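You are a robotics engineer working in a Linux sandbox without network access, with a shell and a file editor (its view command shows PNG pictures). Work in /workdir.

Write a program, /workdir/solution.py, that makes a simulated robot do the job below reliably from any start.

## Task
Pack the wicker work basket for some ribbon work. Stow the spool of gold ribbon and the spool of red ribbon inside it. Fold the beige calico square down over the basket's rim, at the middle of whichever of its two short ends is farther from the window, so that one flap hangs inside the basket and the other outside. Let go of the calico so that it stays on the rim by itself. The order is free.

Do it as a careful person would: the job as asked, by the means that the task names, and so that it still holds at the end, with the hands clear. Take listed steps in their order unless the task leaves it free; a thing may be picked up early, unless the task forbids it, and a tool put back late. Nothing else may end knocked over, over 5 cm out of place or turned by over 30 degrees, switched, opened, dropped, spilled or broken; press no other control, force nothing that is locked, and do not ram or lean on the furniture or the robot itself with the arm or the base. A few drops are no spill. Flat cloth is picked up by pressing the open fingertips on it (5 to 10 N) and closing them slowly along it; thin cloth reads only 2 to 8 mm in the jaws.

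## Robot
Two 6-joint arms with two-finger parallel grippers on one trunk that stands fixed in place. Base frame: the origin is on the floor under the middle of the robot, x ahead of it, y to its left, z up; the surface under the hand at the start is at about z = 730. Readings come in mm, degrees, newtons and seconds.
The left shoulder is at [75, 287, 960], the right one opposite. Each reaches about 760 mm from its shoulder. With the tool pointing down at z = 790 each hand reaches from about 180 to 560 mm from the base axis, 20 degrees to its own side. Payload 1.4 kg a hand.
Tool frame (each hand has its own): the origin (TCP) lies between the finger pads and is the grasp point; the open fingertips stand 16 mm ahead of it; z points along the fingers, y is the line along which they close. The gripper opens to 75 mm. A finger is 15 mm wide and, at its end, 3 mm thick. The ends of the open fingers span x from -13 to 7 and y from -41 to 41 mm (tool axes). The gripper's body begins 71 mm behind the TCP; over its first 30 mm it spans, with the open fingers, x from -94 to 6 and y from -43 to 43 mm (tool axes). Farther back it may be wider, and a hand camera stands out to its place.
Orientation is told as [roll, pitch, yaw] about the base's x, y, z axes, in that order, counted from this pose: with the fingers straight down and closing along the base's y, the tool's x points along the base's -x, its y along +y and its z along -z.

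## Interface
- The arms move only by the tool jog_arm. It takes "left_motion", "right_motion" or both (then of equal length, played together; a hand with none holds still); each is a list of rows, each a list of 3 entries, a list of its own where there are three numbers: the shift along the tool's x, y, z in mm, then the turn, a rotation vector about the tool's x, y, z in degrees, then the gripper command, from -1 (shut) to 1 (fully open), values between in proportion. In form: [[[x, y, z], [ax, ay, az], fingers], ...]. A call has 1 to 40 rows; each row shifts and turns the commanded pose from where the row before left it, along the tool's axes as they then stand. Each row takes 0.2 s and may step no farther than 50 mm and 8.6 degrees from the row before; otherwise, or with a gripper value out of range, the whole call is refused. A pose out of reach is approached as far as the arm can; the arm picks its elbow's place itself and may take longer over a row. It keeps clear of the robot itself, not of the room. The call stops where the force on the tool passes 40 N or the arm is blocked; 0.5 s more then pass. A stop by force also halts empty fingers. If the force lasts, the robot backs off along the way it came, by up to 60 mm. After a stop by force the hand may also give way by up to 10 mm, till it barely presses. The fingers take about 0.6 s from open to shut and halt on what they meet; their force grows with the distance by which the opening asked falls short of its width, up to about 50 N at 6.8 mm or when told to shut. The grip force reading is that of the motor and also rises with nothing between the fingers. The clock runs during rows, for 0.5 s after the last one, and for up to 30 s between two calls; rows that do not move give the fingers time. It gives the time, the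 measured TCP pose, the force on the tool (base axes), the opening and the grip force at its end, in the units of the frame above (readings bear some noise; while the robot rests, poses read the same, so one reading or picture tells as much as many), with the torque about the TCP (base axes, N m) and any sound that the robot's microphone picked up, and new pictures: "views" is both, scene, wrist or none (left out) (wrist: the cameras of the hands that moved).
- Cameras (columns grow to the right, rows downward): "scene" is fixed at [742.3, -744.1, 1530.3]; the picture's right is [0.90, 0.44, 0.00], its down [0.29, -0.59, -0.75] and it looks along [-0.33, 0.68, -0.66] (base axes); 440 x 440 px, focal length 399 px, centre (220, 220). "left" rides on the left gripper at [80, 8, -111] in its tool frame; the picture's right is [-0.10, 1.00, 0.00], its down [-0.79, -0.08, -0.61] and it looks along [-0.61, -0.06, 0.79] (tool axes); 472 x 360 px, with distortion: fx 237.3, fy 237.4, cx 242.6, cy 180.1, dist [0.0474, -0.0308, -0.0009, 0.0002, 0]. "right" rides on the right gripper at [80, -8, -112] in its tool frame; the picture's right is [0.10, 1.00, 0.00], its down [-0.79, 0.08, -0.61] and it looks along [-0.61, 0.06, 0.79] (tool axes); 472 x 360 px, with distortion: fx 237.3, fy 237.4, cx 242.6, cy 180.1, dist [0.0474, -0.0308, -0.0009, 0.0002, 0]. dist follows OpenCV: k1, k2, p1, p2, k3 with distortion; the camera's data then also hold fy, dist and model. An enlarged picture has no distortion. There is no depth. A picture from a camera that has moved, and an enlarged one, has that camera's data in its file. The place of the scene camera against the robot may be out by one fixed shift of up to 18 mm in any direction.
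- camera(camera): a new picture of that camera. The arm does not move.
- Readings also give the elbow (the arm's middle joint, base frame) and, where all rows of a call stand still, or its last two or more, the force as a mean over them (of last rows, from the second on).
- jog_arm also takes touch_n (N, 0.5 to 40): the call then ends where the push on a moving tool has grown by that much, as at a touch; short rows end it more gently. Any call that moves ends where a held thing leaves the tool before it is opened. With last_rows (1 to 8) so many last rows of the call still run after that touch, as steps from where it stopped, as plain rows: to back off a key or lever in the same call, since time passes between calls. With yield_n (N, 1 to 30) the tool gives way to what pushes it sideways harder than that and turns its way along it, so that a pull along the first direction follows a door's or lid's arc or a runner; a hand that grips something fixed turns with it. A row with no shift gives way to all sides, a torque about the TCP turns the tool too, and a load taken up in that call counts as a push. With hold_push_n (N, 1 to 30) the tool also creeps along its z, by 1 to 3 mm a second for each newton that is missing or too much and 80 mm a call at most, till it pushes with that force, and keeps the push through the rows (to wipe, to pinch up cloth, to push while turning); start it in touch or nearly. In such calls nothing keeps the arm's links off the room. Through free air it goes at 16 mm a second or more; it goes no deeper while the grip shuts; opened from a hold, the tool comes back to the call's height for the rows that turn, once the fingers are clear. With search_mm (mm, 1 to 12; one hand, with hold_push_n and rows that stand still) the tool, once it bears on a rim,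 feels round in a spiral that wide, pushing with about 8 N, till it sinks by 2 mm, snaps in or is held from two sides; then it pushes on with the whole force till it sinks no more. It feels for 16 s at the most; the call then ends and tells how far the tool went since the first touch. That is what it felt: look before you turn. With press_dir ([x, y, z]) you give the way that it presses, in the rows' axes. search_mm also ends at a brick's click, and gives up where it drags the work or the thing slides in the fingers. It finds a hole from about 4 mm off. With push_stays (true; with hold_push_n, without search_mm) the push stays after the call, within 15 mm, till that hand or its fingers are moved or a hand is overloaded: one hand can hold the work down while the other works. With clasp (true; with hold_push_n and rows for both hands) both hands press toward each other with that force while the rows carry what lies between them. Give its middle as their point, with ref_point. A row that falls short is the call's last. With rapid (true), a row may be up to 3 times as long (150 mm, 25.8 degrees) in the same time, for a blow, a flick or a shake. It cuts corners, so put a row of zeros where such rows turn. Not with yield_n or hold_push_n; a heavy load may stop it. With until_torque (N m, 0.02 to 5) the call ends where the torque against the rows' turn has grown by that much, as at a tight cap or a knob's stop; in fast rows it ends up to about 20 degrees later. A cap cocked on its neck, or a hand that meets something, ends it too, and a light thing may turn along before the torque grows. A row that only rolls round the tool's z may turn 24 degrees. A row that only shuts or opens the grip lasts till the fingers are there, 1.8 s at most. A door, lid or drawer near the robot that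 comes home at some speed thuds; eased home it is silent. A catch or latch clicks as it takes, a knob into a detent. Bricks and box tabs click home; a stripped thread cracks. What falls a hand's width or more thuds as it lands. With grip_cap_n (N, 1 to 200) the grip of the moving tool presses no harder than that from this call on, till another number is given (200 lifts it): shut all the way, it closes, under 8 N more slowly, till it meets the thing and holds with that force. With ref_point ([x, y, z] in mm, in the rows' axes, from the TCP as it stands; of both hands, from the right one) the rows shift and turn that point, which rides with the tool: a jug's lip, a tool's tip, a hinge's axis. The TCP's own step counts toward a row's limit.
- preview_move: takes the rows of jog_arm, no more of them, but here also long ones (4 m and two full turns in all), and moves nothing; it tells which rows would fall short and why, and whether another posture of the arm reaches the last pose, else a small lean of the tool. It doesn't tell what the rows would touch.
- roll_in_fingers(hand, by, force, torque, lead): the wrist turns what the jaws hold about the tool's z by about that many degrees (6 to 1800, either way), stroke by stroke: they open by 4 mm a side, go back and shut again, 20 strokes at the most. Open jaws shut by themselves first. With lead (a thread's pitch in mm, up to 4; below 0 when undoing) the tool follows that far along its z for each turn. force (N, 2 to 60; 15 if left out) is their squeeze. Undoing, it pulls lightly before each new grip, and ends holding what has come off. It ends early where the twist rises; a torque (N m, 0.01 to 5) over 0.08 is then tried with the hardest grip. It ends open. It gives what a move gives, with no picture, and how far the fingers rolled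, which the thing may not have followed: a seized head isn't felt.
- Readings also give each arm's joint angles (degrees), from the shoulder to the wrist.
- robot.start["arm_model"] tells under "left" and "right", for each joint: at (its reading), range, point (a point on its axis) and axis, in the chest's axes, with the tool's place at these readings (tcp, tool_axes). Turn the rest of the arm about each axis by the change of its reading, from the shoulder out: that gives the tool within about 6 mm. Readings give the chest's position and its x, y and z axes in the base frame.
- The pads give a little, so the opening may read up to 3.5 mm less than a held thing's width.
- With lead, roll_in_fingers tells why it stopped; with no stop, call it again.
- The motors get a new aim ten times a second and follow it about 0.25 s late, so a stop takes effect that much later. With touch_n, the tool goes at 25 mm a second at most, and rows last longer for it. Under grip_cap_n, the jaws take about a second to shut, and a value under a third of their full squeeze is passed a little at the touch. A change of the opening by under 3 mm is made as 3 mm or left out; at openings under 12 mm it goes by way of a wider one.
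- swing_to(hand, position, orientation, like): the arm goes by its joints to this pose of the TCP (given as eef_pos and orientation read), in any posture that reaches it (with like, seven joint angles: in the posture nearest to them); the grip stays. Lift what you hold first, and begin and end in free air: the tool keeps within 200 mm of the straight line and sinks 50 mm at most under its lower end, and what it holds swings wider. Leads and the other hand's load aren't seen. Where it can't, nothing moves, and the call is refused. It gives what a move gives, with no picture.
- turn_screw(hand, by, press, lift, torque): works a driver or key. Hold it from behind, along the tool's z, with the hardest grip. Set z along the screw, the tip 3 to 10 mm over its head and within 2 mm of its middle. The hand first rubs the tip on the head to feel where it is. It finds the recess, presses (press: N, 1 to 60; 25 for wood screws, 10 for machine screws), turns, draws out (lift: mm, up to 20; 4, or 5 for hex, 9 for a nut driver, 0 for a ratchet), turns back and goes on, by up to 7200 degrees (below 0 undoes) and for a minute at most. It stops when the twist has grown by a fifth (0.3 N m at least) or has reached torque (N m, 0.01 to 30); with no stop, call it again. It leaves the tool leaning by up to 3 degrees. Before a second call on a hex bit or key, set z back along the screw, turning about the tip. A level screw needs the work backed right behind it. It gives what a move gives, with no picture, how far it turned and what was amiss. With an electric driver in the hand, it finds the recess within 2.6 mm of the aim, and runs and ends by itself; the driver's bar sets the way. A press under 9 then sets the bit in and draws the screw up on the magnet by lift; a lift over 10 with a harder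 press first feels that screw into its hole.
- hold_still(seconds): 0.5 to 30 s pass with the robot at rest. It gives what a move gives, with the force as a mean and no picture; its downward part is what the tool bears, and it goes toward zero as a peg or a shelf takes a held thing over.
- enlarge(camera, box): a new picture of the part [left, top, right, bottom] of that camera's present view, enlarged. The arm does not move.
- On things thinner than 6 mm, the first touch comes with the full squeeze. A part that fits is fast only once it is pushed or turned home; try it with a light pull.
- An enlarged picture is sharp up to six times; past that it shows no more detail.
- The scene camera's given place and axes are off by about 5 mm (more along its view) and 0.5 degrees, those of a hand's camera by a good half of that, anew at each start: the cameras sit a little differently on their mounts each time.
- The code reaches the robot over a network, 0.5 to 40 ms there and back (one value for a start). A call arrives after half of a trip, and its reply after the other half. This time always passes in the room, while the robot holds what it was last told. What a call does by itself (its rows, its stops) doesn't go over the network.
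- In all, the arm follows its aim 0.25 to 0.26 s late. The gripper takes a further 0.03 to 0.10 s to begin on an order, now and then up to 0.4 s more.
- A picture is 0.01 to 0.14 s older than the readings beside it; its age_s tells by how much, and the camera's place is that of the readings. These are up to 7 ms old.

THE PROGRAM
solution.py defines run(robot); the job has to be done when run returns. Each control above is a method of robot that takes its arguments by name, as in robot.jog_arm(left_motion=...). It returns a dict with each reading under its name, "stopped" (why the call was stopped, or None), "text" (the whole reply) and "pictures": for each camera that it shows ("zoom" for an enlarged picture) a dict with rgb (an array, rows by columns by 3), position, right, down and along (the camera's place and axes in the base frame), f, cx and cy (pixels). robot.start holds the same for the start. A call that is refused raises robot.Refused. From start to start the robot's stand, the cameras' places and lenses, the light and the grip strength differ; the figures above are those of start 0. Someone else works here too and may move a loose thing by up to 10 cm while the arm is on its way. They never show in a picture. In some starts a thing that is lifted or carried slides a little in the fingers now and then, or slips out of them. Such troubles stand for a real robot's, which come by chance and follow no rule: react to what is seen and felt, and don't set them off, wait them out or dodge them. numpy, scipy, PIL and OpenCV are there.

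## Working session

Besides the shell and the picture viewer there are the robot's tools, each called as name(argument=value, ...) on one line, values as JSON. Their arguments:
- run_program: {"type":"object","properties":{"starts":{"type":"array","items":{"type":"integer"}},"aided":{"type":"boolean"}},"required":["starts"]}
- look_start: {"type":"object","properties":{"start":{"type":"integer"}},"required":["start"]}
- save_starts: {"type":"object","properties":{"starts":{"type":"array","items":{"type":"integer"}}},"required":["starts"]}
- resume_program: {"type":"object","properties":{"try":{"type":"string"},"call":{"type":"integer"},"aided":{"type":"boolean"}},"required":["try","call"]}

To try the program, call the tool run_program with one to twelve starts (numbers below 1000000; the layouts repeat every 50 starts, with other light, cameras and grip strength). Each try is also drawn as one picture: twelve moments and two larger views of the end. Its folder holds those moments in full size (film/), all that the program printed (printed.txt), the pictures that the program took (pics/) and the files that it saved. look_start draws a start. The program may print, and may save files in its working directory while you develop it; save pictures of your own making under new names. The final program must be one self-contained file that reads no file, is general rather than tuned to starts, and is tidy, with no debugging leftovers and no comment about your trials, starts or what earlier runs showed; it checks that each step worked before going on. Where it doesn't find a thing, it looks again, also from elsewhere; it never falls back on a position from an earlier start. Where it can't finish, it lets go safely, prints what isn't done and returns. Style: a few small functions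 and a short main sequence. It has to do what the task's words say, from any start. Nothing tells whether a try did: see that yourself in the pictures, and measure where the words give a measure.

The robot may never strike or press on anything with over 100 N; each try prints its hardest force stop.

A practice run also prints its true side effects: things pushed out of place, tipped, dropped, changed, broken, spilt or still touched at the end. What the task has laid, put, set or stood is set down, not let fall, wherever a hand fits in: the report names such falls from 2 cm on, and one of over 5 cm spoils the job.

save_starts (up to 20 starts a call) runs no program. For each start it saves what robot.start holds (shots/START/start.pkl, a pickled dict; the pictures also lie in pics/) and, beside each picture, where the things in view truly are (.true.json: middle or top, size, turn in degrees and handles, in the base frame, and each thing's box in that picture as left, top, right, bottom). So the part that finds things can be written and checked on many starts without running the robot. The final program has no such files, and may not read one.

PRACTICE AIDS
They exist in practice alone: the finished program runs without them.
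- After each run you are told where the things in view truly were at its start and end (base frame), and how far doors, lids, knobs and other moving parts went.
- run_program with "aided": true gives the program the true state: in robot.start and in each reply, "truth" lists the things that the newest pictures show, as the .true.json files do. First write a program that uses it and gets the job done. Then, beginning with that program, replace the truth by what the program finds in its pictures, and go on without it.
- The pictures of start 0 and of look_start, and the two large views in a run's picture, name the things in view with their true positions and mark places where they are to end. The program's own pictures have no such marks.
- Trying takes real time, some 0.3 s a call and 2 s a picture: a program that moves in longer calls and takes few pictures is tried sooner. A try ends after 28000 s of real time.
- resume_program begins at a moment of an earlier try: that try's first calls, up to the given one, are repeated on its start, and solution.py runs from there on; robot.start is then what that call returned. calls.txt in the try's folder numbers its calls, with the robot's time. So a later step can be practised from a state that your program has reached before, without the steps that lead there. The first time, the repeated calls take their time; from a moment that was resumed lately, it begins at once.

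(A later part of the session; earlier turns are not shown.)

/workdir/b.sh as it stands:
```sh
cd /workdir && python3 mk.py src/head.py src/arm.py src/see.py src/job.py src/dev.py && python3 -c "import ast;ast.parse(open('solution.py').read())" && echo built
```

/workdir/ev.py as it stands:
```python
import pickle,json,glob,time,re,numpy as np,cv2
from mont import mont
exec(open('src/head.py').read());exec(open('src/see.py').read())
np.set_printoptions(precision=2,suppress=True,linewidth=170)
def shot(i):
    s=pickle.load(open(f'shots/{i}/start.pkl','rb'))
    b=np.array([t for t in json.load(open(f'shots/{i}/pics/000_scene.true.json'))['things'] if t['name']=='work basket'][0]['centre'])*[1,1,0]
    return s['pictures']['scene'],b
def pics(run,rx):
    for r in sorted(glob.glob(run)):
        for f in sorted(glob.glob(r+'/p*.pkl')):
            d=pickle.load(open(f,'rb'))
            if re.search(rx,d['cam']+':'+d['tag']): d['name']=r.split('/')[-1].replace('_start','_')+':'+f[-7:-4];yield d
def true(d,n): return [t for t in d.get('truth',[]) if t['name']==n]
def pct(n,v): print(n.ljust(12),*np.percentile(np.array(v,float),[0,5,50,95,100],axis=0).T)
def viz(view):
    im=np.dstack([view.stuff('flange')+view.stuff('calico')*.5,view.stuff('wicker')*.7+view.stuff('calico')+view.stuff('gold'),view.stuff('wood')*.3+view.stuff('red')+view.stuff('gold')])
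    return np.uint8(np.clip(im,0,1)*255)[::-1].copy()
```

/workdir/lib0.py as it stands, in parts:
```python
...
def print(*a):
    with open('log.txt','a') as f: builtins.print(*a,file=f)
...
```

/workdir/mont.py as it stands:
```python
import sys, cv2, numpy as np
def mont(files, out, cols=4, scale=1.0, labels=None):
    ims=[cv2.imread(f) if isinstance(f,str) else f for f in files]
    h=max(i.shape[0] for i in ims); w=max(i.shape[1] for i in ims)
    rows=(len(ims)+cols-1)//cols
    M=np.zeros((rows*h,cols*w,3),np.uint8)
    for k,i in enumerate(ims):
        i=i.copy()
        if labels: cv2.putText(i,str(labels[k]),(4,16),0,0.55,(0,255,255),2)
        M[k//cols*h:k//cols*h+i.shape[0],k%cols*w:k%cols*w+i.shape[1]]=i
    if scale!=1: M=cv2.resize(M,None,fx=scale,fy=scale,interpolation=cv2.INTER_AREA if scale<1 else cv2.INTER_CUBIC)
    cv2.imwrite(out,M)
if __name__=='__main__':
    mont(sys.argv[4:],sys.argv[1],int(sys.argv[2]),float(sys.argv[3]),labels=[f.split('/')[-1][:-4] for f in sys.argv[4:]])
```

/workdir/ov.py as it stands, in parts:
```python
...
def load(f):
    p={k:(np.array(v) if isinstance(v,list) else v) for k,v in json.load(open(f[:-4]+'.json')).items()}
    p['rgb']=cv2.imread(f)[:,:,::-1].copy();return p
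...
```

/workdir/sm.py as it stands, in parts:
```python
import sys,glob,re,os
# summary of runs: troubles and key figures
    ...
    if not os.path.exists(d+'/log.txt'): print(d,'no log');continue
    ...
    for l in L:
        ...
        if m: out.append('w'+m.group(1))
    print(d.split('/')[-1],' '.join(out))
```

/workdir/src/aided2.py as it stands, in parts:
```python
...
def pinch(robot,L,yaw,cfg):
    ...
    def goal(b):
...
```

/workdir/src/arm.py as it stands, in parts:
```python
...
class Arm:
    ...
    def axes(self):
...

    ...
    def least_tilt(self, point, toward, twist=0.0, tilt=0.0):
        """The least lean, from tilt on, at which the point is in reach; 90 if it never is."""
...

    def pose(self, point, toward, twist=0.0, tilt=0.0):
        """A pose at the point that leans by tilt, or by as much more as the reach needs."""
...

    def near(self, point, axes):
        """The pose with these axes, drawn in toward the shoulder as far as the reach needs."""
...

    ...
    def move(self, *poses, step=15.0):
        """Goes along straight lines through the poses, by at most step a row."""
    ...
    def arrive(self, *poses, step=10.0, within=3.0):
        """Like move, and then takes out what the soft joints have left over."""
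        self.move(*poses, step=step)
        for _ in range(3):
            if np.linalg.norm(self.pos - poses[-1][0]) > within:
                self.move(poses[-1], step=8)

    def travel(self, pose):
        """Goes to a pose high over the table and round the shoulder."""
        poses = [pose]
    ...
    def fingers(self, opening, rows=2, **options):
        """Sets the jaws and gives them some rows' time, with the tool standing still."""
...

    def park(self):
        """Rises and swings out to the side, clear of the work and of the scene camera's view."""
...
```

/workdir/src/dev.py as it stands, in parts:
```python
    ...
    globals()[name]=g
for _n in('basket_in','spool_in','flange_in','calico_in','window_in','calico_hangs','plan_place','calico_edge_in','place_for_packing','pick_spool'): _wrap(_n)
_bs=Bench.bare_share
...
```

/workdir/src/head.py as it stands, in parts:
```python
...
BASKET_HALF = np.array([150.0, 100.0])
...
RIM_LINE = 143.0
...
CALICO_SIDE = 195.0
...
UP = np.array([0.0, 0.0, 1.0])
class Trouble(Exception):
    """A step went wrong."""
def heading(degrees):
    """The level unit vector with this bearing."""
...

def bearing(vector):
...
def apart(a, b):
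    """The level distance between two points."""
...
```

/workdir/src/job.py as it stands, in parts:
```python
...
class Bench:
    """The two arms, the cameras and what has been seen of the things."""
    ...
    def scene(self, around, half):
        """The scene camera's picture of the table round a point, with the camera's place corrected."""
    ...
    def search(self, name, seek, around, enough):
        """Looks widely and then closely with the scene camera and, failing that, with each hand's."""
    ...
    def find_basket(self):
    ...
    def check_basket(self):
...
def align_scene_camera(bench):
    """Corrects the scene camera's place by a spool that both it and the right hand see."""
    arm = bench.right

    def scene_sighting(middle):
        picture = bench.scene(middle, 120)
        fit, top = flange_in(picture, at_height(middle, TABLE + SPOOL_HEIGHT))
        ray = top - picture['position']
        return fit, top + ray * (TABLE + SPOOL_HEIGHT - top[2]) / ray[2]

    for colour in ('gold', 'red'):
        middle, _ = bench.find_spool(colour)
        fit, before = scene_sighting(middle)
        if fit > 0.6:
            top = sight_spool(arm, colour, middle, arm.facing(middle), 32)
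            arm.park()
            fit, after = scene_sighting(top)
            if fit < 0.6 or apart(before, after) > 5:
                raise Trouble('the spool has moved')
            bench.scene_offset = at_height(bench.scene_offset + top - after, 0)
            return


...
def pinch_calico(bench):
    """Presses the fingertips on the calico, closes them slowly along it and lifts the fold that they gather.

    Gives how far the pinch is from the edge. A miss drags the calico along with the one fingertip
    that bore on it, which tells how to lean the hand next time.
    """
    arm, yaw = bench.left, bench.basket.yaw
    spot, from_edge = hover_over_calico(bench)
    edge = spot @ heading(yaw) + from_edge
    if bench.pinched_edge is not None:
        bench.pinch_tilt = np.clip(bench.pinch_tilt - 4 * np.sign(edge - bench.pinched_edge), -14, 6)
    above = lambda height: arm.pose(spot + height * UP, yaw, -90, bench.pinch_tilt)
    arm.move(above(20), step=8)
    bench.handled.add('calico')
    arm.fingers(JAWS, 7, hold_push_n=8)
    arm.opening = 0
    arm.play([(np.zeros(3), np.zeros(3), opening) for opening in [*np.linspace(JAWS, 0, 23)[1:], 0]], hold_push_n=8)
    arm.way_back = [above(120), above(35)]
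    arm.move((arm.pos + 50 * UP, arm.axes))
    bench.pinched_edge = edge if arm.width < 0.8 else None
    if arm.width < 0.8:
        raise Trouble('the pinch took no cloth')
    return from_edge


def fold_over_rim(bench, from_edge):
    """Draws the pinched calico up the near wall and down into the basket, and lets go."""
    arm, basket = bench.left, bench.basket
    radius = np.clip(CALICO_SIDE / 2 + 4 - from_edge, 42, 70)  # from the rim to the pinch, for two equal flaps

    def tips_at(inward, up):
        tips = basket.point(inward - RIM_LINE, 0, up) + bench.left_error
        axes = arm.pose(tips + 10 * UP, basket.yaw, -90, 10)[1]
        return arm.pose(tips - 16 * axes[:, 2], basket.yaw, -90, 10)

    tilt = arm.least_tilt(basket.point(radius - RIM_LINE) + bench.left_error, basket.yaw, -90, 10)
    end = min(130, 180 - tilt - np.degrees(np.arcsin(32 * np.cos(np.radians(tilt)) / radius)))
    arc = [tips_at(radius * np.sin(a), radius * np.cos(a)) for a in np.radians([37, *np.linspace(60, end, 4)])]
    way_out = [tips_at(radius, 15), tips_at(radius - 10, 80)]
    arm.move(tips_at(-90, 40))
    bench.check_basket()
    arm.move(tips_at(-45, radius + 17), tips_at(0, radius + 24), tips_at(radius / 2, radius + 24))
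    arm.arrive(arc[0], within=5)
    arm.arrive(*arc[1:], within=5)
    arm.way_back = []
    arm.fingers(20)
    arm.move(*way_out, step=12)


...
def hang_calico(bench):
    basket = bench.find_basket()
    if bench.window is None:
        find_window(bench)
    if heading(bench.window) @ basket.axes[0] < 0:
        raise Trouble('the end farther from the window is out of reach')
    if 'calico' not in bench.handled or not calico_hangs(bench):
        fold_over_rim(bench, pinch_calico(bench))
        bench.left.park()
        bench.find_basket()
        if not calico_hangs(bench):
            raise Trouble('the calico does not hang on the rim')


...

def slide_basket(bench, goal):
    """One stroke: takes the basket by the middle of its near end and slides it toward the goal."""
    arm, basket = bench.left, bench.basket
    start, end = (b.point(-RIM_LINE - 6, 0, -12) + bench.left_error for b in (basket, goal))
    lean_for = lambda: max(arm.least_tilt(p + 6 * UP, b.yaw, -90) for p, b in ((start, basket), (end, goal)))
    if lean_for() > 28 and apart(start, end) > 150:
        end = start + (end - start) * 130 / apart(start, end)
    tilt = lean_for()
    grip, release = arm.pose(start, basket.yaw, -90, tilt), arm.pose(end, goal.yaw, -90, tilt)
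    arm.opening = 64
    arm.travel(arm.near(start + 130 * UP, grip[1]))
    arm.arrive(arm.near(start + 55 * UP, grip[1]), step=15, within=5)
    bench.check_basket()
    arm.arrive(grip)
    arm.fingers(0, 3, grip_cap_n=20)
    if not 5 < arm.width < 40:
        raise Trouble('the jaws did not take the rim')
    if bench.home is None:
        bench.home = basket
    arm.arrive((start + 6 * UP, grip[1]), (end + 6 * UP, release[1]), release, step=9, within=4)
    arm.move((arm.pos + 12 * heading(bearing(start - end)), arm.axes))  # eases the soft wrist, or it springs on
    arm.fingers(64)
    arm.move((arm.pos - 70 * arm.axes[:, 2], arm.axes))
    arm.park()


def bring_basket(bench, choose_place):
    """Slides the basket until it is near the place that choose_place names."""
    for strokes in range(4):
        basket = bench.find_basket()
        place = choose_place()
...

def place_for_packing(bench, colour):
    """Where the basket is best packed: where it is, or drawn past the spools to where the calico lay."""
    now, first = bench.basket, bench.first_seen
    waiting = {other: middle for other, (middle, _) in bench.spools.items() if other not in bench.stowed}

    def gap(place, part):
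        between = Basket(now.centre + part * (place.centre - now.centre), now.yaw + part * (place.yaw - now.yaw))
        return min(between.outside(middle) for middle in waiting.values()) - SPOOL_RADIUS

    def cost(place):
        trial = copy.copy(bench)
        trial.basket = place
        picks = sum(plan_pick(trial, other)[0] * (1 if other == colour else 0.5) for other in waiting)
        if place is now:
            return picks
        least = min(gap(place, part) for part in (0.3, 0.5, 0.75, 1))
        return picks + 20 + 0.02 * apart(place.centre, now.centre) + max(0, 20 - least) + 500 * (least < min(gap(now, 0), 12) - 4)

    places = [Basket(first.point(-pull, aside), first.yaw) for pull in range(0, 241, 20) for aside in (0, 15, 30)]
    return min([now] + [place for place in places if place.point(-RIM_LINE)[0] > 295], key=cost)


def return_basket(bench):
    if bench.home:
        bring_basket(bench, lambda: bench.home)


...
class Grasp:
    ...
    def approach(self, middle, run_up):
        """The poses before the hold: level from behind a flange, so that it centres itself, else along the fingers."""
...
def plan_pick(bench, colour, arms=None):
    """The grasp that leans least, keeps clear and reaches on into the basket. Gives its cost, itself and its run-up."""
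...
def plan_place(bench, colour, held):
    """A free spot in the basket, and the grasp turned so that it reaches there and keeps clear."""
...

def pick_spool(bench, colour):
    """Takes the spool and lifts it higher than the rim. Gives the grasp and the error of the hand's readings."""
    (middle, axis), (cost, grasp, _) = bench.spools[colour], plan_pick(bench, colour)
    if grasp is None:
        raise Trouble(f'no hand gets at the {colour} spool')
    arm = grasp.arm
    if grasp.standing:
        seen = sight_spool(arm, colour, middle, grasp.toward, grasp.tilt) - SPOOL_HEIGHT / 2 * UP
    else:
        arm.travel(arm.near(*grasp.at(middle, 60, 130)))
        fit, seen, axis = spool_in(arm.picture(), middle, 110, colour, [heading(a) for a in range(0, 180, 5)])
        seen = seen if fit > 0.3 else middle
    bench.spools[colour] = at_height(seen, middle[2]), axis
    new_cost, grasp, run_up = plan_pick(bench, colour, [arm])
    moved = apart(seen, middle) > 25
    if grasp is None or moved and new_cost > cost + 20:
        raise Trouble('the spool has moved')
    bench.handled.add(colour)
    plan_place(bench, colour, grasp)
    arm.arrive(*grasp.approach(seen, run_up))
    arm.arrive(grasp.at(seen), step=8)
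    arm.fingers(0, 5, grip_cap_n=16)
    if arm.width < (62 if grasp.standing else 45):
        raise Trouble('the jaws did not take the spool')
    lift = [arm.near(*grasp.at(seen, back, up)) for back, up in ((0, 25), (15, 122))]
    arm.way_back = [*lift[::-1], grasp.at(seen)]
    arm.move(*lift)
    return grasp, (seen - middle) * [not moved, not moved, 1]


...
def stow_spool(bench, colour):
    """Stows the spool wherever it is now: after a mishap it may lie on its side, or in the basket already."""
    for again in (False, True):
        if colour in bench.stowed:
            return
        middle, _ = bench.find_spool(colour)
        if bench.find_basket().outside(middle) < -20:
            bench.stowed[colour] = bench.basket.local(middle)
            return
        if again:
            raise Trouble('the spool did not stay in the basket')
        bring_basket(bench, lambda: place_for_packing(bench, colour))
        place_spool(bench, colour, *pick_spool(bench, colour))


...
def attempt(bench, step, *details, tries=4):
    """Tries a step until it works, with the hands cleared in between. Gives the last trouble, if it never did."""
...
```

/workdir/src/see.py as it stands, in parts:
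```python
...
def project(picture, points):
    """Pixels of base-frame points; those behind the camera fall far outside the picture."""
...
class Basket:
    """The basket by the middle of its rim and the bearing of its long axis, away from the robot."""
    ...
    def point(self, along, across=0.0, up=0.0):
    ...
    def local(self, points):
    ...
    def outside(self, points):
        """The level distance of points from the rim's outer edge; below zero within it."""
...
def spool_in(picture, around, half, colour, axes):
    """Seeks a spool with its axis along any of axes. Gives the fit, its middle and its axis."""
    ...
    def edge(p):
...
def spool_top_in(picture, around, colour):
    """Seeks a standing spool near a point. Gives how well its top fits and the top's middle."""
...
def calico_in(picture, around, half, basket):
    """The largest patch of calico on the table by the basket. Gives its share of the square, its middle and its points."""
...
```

View /workdir/view/a.png

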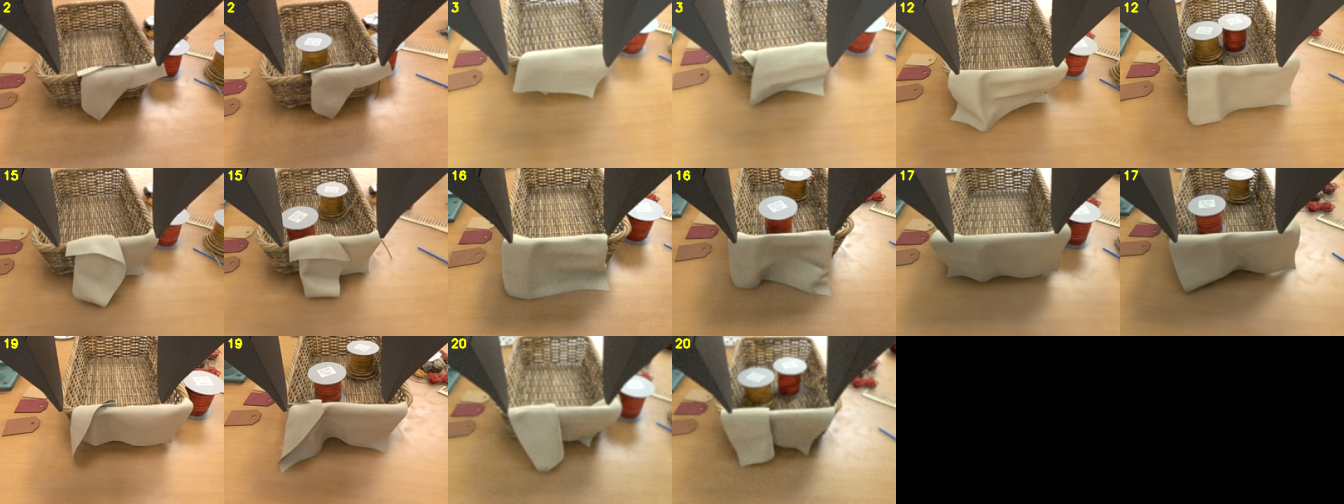

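```bash
cd /workdir && cat > ev15.py <<'E'
from ev import *
import sys
ims=[];L=[]
for d in pics(sys.argv[1],sys.argv[2]):
    p=d['pic'];im=p['rgb'][:,:,::-1].copy();t=true(d,'calico square')
    b=np.array(true(d,'work basket')[0]['centre'])
    c=project(p,b+[-230,10,10]);r=p['f']*150/np.linalg.norm(b+[-230,0,0]-p['position'])
    M=np.float32([[160/r,0,160-c[0]*160/r],[0,160/r,160-c[1]*160/r]])
    im=cv2.warpAffine(im,M,(320,320));im=np.uint8(255*np.clip(im/np.percentile(im,99.5),0,1)**.8)
    ims.append(im);L.append(d['name'])
    if t: print(d['name'],{k:v for k,v in t[0].items() if k in('centre','corners')})
mont(ims,'view/a.png',4,1,L)
E
python3 ev15.py 'runs/019_*' 'scene:.*check_basket<fold_over'
```

```text
019_12:019 {'centre': [454.0, 78.0, 786.0], 'corners': [[500.0, -9.0, 805.0], [481.0, 163.0, 779.0], [396.0, 187.0, 731.0], [384.0, -7.0, 732.0]]}
019_15:018 {'centre': [366.0, 158.0, 797.0], 'corners': [[379.0, 58.0, 822.0], [384.0, 253.0, 786.0], [308.0, 259.0, 731.0], [325.0, 64.0, 732.0]]}
019_16:018 {'centre': [446.0, 131.0, 779.0], 'corners': [[488.0, 206.0, 782.0], [396.0, 246.0, 731.0], [354.0, 55.0, 732.0], [453.0, 45.0, 754.0]]}
019_17:018 {'centre': [418.0, 157.0, 796.0], 'corners': [[459.0, 95.0, 823.0], [446.0, 245.0, 797.0], [362.0, 255.0, 731.0], [363.0, 60.0, 732.0]]}
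019_19:017 {'centre': [415.0, 123.0, 800.0], 'corners': [[480.0, 78.0, 809.0], [461.0, 189.0, 837.0], [370.0, 216.0, 731.0], [380.0, 27.0, 732.0]]}
019_2:018 {'centre': [423.0, 53.0, 814.0], 'corners': [[470.0, 86.0, 816.0], [372.0, 121.0, 731.0], [380.0, 6.0, 847.0], [444.0, -33.0, 738.0]]}
019_20:018 {'centre': [424.0, 68.0, 799.0], 'corners': [[459.0, 142.0, 801.0], [394.0, 181.0, 731.0], [357.0, -10.0, 732.0], [441.0, -16.0, 782.0]]}
019_3:017 {'centre': [357.0, 183.0, 785.0], 'corners': [[374.0, 252.0, 821.0], [344.0, 283.0, 731.0], [281.0, 110.0, 732.0], [380.0, 111.0, 750.0]]}
```

View /workdir/view/a.png

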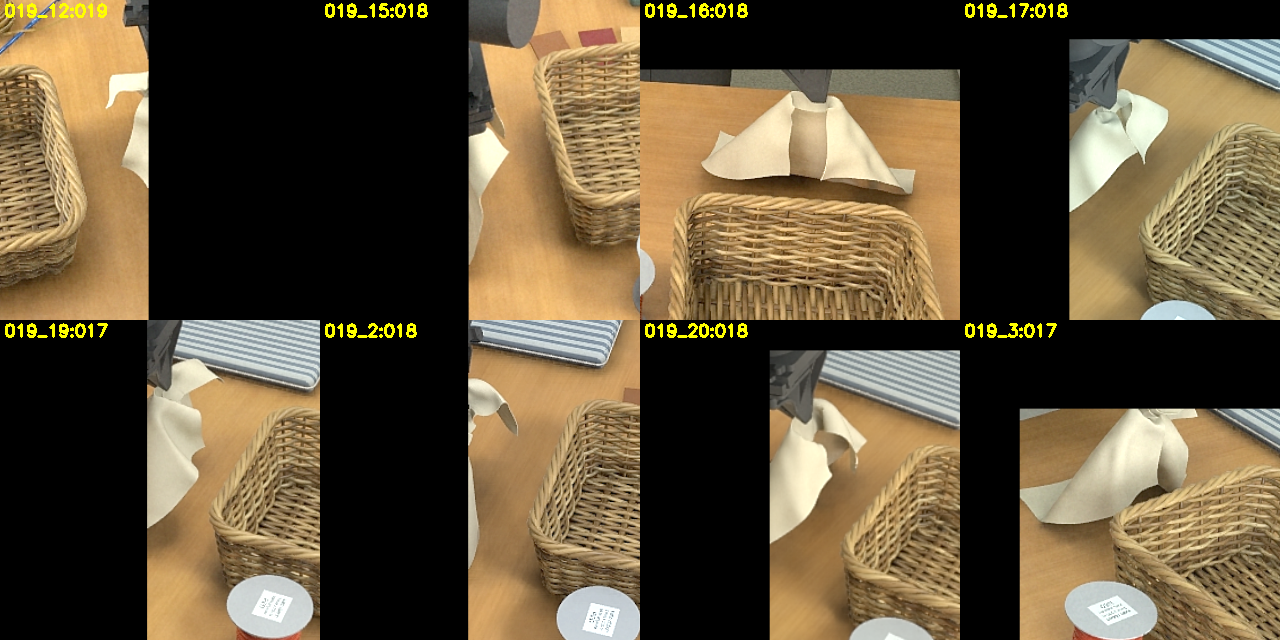

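```bash
cd /workdir && python3 - <<'E'
a_=open('src/arm.py').read()
a_=a_.replace('''        """Like move, and then takes out what the soft joints have left over."""
        self.move(*poses, step=step)
        for _ in range(3):
            if np.linalg.norm(self.pos - poses[-1][0]) > within:
                self.move(poses[-1], step=8)
''','''        """Like move, and then takes out what the soft joints have left over. Gives what is still left."""
        self.move(*poses, step=step)
        for _ in range(3):
            if np.linalg.norm(self.pos - poses[-1][0]) > within:
                self.move(poses[-1], step=8)
        return np.linalg.norm(self.pos - poses[-1][0])
''')
open('src/arm.py','w').write(a_)
j=open('src/job.py').read()
def sub(a,b):
    global j
    assert j.count(a)==1,(j.count(a),a)
    j=j.replace(a,b)
sub('''    Gives how far the pinch is from the edge. A miss''','''    Gives the length of cloth behind the pinch. A miss''')
sub('''    arm.way_back = [above(120), above(35)]
''','''    arm.way_back = [above(120), above(35)]
    share, _, points = calico_in(bench.scene(spot - 60 * heading(yaw), 220), spot, 260, bench.basket)
    tail = np.percentile((arm.pos - bench.left_error - points) @ heading(yaw), 99) if share > 0.15 else 145
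''')
sub("    return from_edge\n","    return tail\n")
sub('''def fold_over_rim(bench, from_edge):''','''def fold_over_rim(bench, tail):''')
sub("radius = np.clip(CALICO_SIDE / 2 + 4 - from_edge, 42, 70)","radius = np.clip(tail - 88, 42, 70)")
a=j.index("def slide_basket");b=j.index("def place_for_packing")
j=j[:a]+'''def slide_basket(bench, goal):
    """One stroke toward the goal, with the rim held at the near end or, to go sideways, at the left side."""
    arm, basket = bench.left, bench.basket
    along, across, _ = np.abs(basket.local(goal.centre))
    handle, twist, opening = ((0, BASKET_HALF[1] - 4, -12), 0, 48) if across > along else ((-RIM_LINE - 6, 0, -12), -90, 64)
    start, end = (b.point(*handle) + bench.left_error for b in (basket, goal))
    lean_for = lambda: max(arm.least_tilt(p + 6 * UP, b.yaw, twist) for p, b in ((start, basket), (end, goal)))
    if lean_for() > 28 and apart(start, end) > 150:
        end = start + (end - start) * 130 / apart(start, end)
    tilt = lean_for()
    grip, release = arm.pose(start, basket.yaw, twist, tilt), arm.pose(end, goal.yaw, twist, tilt)
    arm.opening = opening
    arm.travel(arm.near(start + 130 * UP, grip[1]))
    arm.arrive(arm.near(start + 55 * UP, grip[1]), step=15, within=5)
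    bench.check_basket()
    if arm.arrive(grip) > 8:
        raise Trouble('the hand has met something')
    arm.fingers(0, 3, grip_cap_n=20)
    if not 5 < arm.width < 40:
        raise Trouble('the jaws did not take the rim')
    bench.home = bench.home or basket
    arm.arrive((start + 6 * UP, grip[1]), (end + 6 * UP, release[1]), release, step=9, within=4)
    arm.move((arm.pos + 12 * heading(bearing(start - end)), arm.axes))  # eases the soft wrist, or it springs on
    arm.fingers(opening)
    arm.move((arm.pos - 70 * arm.axes[:, 2], arm.axes))
    arm.park()
    bench.find_basket()


'''+j[b:]
sub("return picks + 20 + 0.02 * apart(place.centre, now.centre) + max(0, 20 - least) + 500 * (least < min(gap(now, 0), 12) - 4)",
    "effort = (45 if bench.home else 20) + 0.02 * apart(place.centre, now.centre) + max(0, first.local(place.centre)[1] - 30)\n        return picks + effort + max(0, 20 - least) + 500 * (least < min(gap(now, 0), 12) - 4)")
sub("for aside in (0, 15, 30)]","for aside in range(0, 76, 15)]")
sub("if place.point(-RIM_LINE)[0] > 295], key=cost)","if place.point(-RIM_LINE)[0] > 295 and apart(place.centre, now.centre) > 20], key=cost)")
sub('''def return_basket(bench):
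    if bench.home:
        bring_basket(bench, lambda: bench.home)
''','''def bring_basket(bench, colour):
    for _ in range(3):
        place = place_for_packing(bench, colour)
        if place is not bench.basket:
            slide_basket(bench, place)


def return_basket(bench):
    basket, home = bench.find_basket(), bench.home or bench.basket
    for _ in range(3):
        if apart(bench.basket.centre, home.centre) > 20 or abs(bench.basket.yaw - home.yaw) > 15:
            slide_basket(bench, home)
    if apart(bench.basket.centre, home.centre) > 35 or abs(bench.basket.yaw - home.yaw) > 20:
        raise Trouble('the basket does not come to its place')
'''.replace("    basket, home = bench.find_basket(), bench.home or bench.basket\n","    home = bench.home or bench.find_basket()\n    bench.find_basket()\n"))
sub('''    for _ in range(3):
        place = place_for_packing(bench, colour)
        if place is not bench.basket:
            slide_basket(bench, place)
''','''    for _ in range(3):
        place = place_for_packing(bench, colour)
        if place is bench.basket:
            return
        slide_basket(bench, place)
''')
sub("    home = bench.home or bench.find_basket()\n    bench.find_basket()\n","    bench.find_basket()\n    home = bench.home or bench.basket\n")
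sub("bring_basket(bench, lambda: place_for_packing(bench, colour))","bring_basket(bench, colour)")
sub('''    arm.arrive(*grasp.approach(seen, run_up))
''','''    if arm.arrive(*grasp.approach(seen, run_up)) > 6:
        raise Trouble('the hand has met something')
    if grasp.standing:
        check_ahead(arm, colour, seen, grasp.toward)
''')
sub('''def pick_spool(''','''def check_ahead(arm, colour, middle, toward):
    """A last look that the spool stands straight ahead of the jaws."""
    picture = arm.picture()
    fit, now, _ = spool_in(picture, middle, 140, colour, [UP])
    fit2, top = spool_top_in(picture, middle, colour)
    return fit, (now - middle) @ heading(toward), (now - middle) @ heading(toward + 90), fit2, (top - middle) @ heading(toward), (top - middle) @ heading(toward + 90), top[2] - middle[2] - 35


def pick_spool(''')
open('src/job.py','w').write(j)
d=open('src/dev.py').read()
d=d.replace("'pick_spool')","'pick_spool','check_ahead','pinch_calico')")
open('src/dev.py','w').write(d)
s=open('sm.py').read()
s=s.replace("    print(d.split","""        m=re.search(r'= (check_ahead|pinch_calico) \\[.*?\\] (.*)',l)
        if m: out.append(m.group(1)[0]+re.sub(r'(\\d\\d\\.|[1-9]\\.)\\d+',r'\\1',m.group(2)).replace(', ',','))
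    print(d.split""")
open('sm.py','w').write(s)
E
bash b.sh; cat plan_test.py | head -30
```

```text
built
import time,pickle,sys
exec(''.join(open('src/'+f).read() for f in('head.py','arm.py','see.py','job.py')))
class R: start=pickle.load(open('shots/0/start.pkl','rb'))
for name,(x,y) in dict(A=(705,60),B=(705,110),C=(655,60),D=(655,110),E=(655,160),F=(605,160)).items():
  for mv,ms in(((0,0),(0,0)),((60,70),(0,0)),((0,0),(40,51))):
    b=Bench(R);b.first_seen=Basket([x,y],0);b.basket=Basket([x+mv[0],y+mv[1]],0)
    b.spools={'gold':(np.array([x-99,y-253,765.]),UP),'red':(np.array([x-65,y-145,765.]),UP)}
    out=[];t=time.time()
    for c in('gold','red'):
        if c=='red': b.spools[c]=(b.spools[c][0]+[*ms,0],UP)
        p=place_for_packing(b,c);same=p is b.basket;b.basket=p
        k,g,ru=plan_pick(b,c)
        try: h,m=plan_place(b,c,g);b.stowed[c]=p.local(m);pl=(h.tilt,p.local(m)[:2].round().tolist())
        except Exception as e: pl='FAIL';b.stowed[c]=np.zeros(3)
        out.append(('stay' if same else (int(p.centre[0]-x),int(p.centre[1]-y)),round(k),g and (g.arm.side[0],g.tilt,ru),pl))
    print(name,mv,ms,out,round(time.time()-t,1))
```

```bash
cd /workdir && nproc && cat > plan_mc.py <<'E'
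import time,pickle,sys
from multiprocessing import Pool
exec(''.join(open('src/'+f).read() for f in('head.py','arm.py','see.py','job.py')))
class R: start=pickle.load(open('shots/0/start.pkl','rb'))
LAY=dict(A=(705,60),B=(705,110),C=(655,60),D=(655,110),E=(655,160),F=(605,160))
def one(seed):
    r=np.random.default_rng(seed);name='ABCDEF'[seed%6];x,y=LAY[name]
    b=Bench(R);b.first_seen=b.basket=Basket([x,y],0)
    b.spools={'gold':(np.array([x-99,y-253,765.]),UP),'red':(np.array([x-65,y-145,765.]),UP)}
    who=['basket','gold','red'][(seed//6)%3];mv=r.uniform(40,100)*heading(r.uniform(0,360));out=[];bad=False
    def shove(c):
        o='red' if c=='gold' else 'gold';m=b.spools[c][0]
        for k in range(50):
            n=m+mv/50
            if b.basket.outside(n)<30 or (o not in b.stowed and apart(n,b.spools[o][0])<69): break
            m=n
        b.spools[c]=m,UP
    if who=='basket':
        for k in range(50):
            n=Basket(b.basket.centre+mv/50,0)
            if min(n.outside(m) for m,_ in b.spools.values())<30: break
            b.basket=n
    early=r.random()<.4
    if early and who!='basket': shove(who)
    t=time.time()
    for c in('gold','red'):
        for again in range(2):
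            for _ in range(3):
                p=place_for_packing(b,c)
                if p is b.basket: break
                b.home=b.home or b.basket;b.basket=p;out.append((int(p.centre[0]-x),int(p.centre[1]-y)))
            if again==0 and who==c and not early: shove(c);out.append('shove')
            else: break
        k,g,ru=plan_pick(b,c)
        try: h,m=plan_place(b,c,g);b.stowed[c]=b.basket.local(m);pl=h.tilt
        except Exception as e: pl='FAIL';b.stowed[c]=np.zeros(3);bad=True
        out.append((c[0],round(k),g and (g.arm.side[0],g.tilt,ru),pl));bad|=k>75
    return bad,f'{name} {who} {np.int32(mv[:2])} {out} {np.int32(b.spools[who][0][:2]) if who!="basket" else ""} {time.time()-t:.0f}s'
with Pool() as P: res=P.map(one,range(int(sys.argv[1])))
print(sum(b for b,_ in res),'bad of',len(res),sum('FAIL' in s for _,s in res),'fail')
for b,s in res:
    if b: print(s)
E
time OMP_NUM_THREADS=1 python3 plan_mc.py 108
```

```text
2
2 bad of 108 2 fail
B red [85 38] [(-240, 30), ('g', 12, ('r', 32, 42), 30), 'shove', ('r', 300, None, 'FAIL')] [725   3] 5s
B red [-51 -34] [(-100, 30), ('g', 300, None, 'FAIL'), ('r', 35, ('l', 46, 42), 'FAIL')] [588 -69] 3s
real	2m42.616s
user	5m13.104s
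sys	0m0.223s
```

```bash
cd /workdir && python3 - <<'E'
j=open('src/job.py').read()
j=j.replace("""    for colour in ('gold', 'red'):
        troubles[f'{colour} spool in the basket'] = attempt(bench, stow_spool, colour, tries=6)""","""    for colour in ('gold', 'red') * 2:
        troubles[f'{colour} spool in the basket'] = attempt(bench, stow_spool, colour)""")
open('src/job.py','w').write(j)
E
bash b.sh
```

```text
built
```

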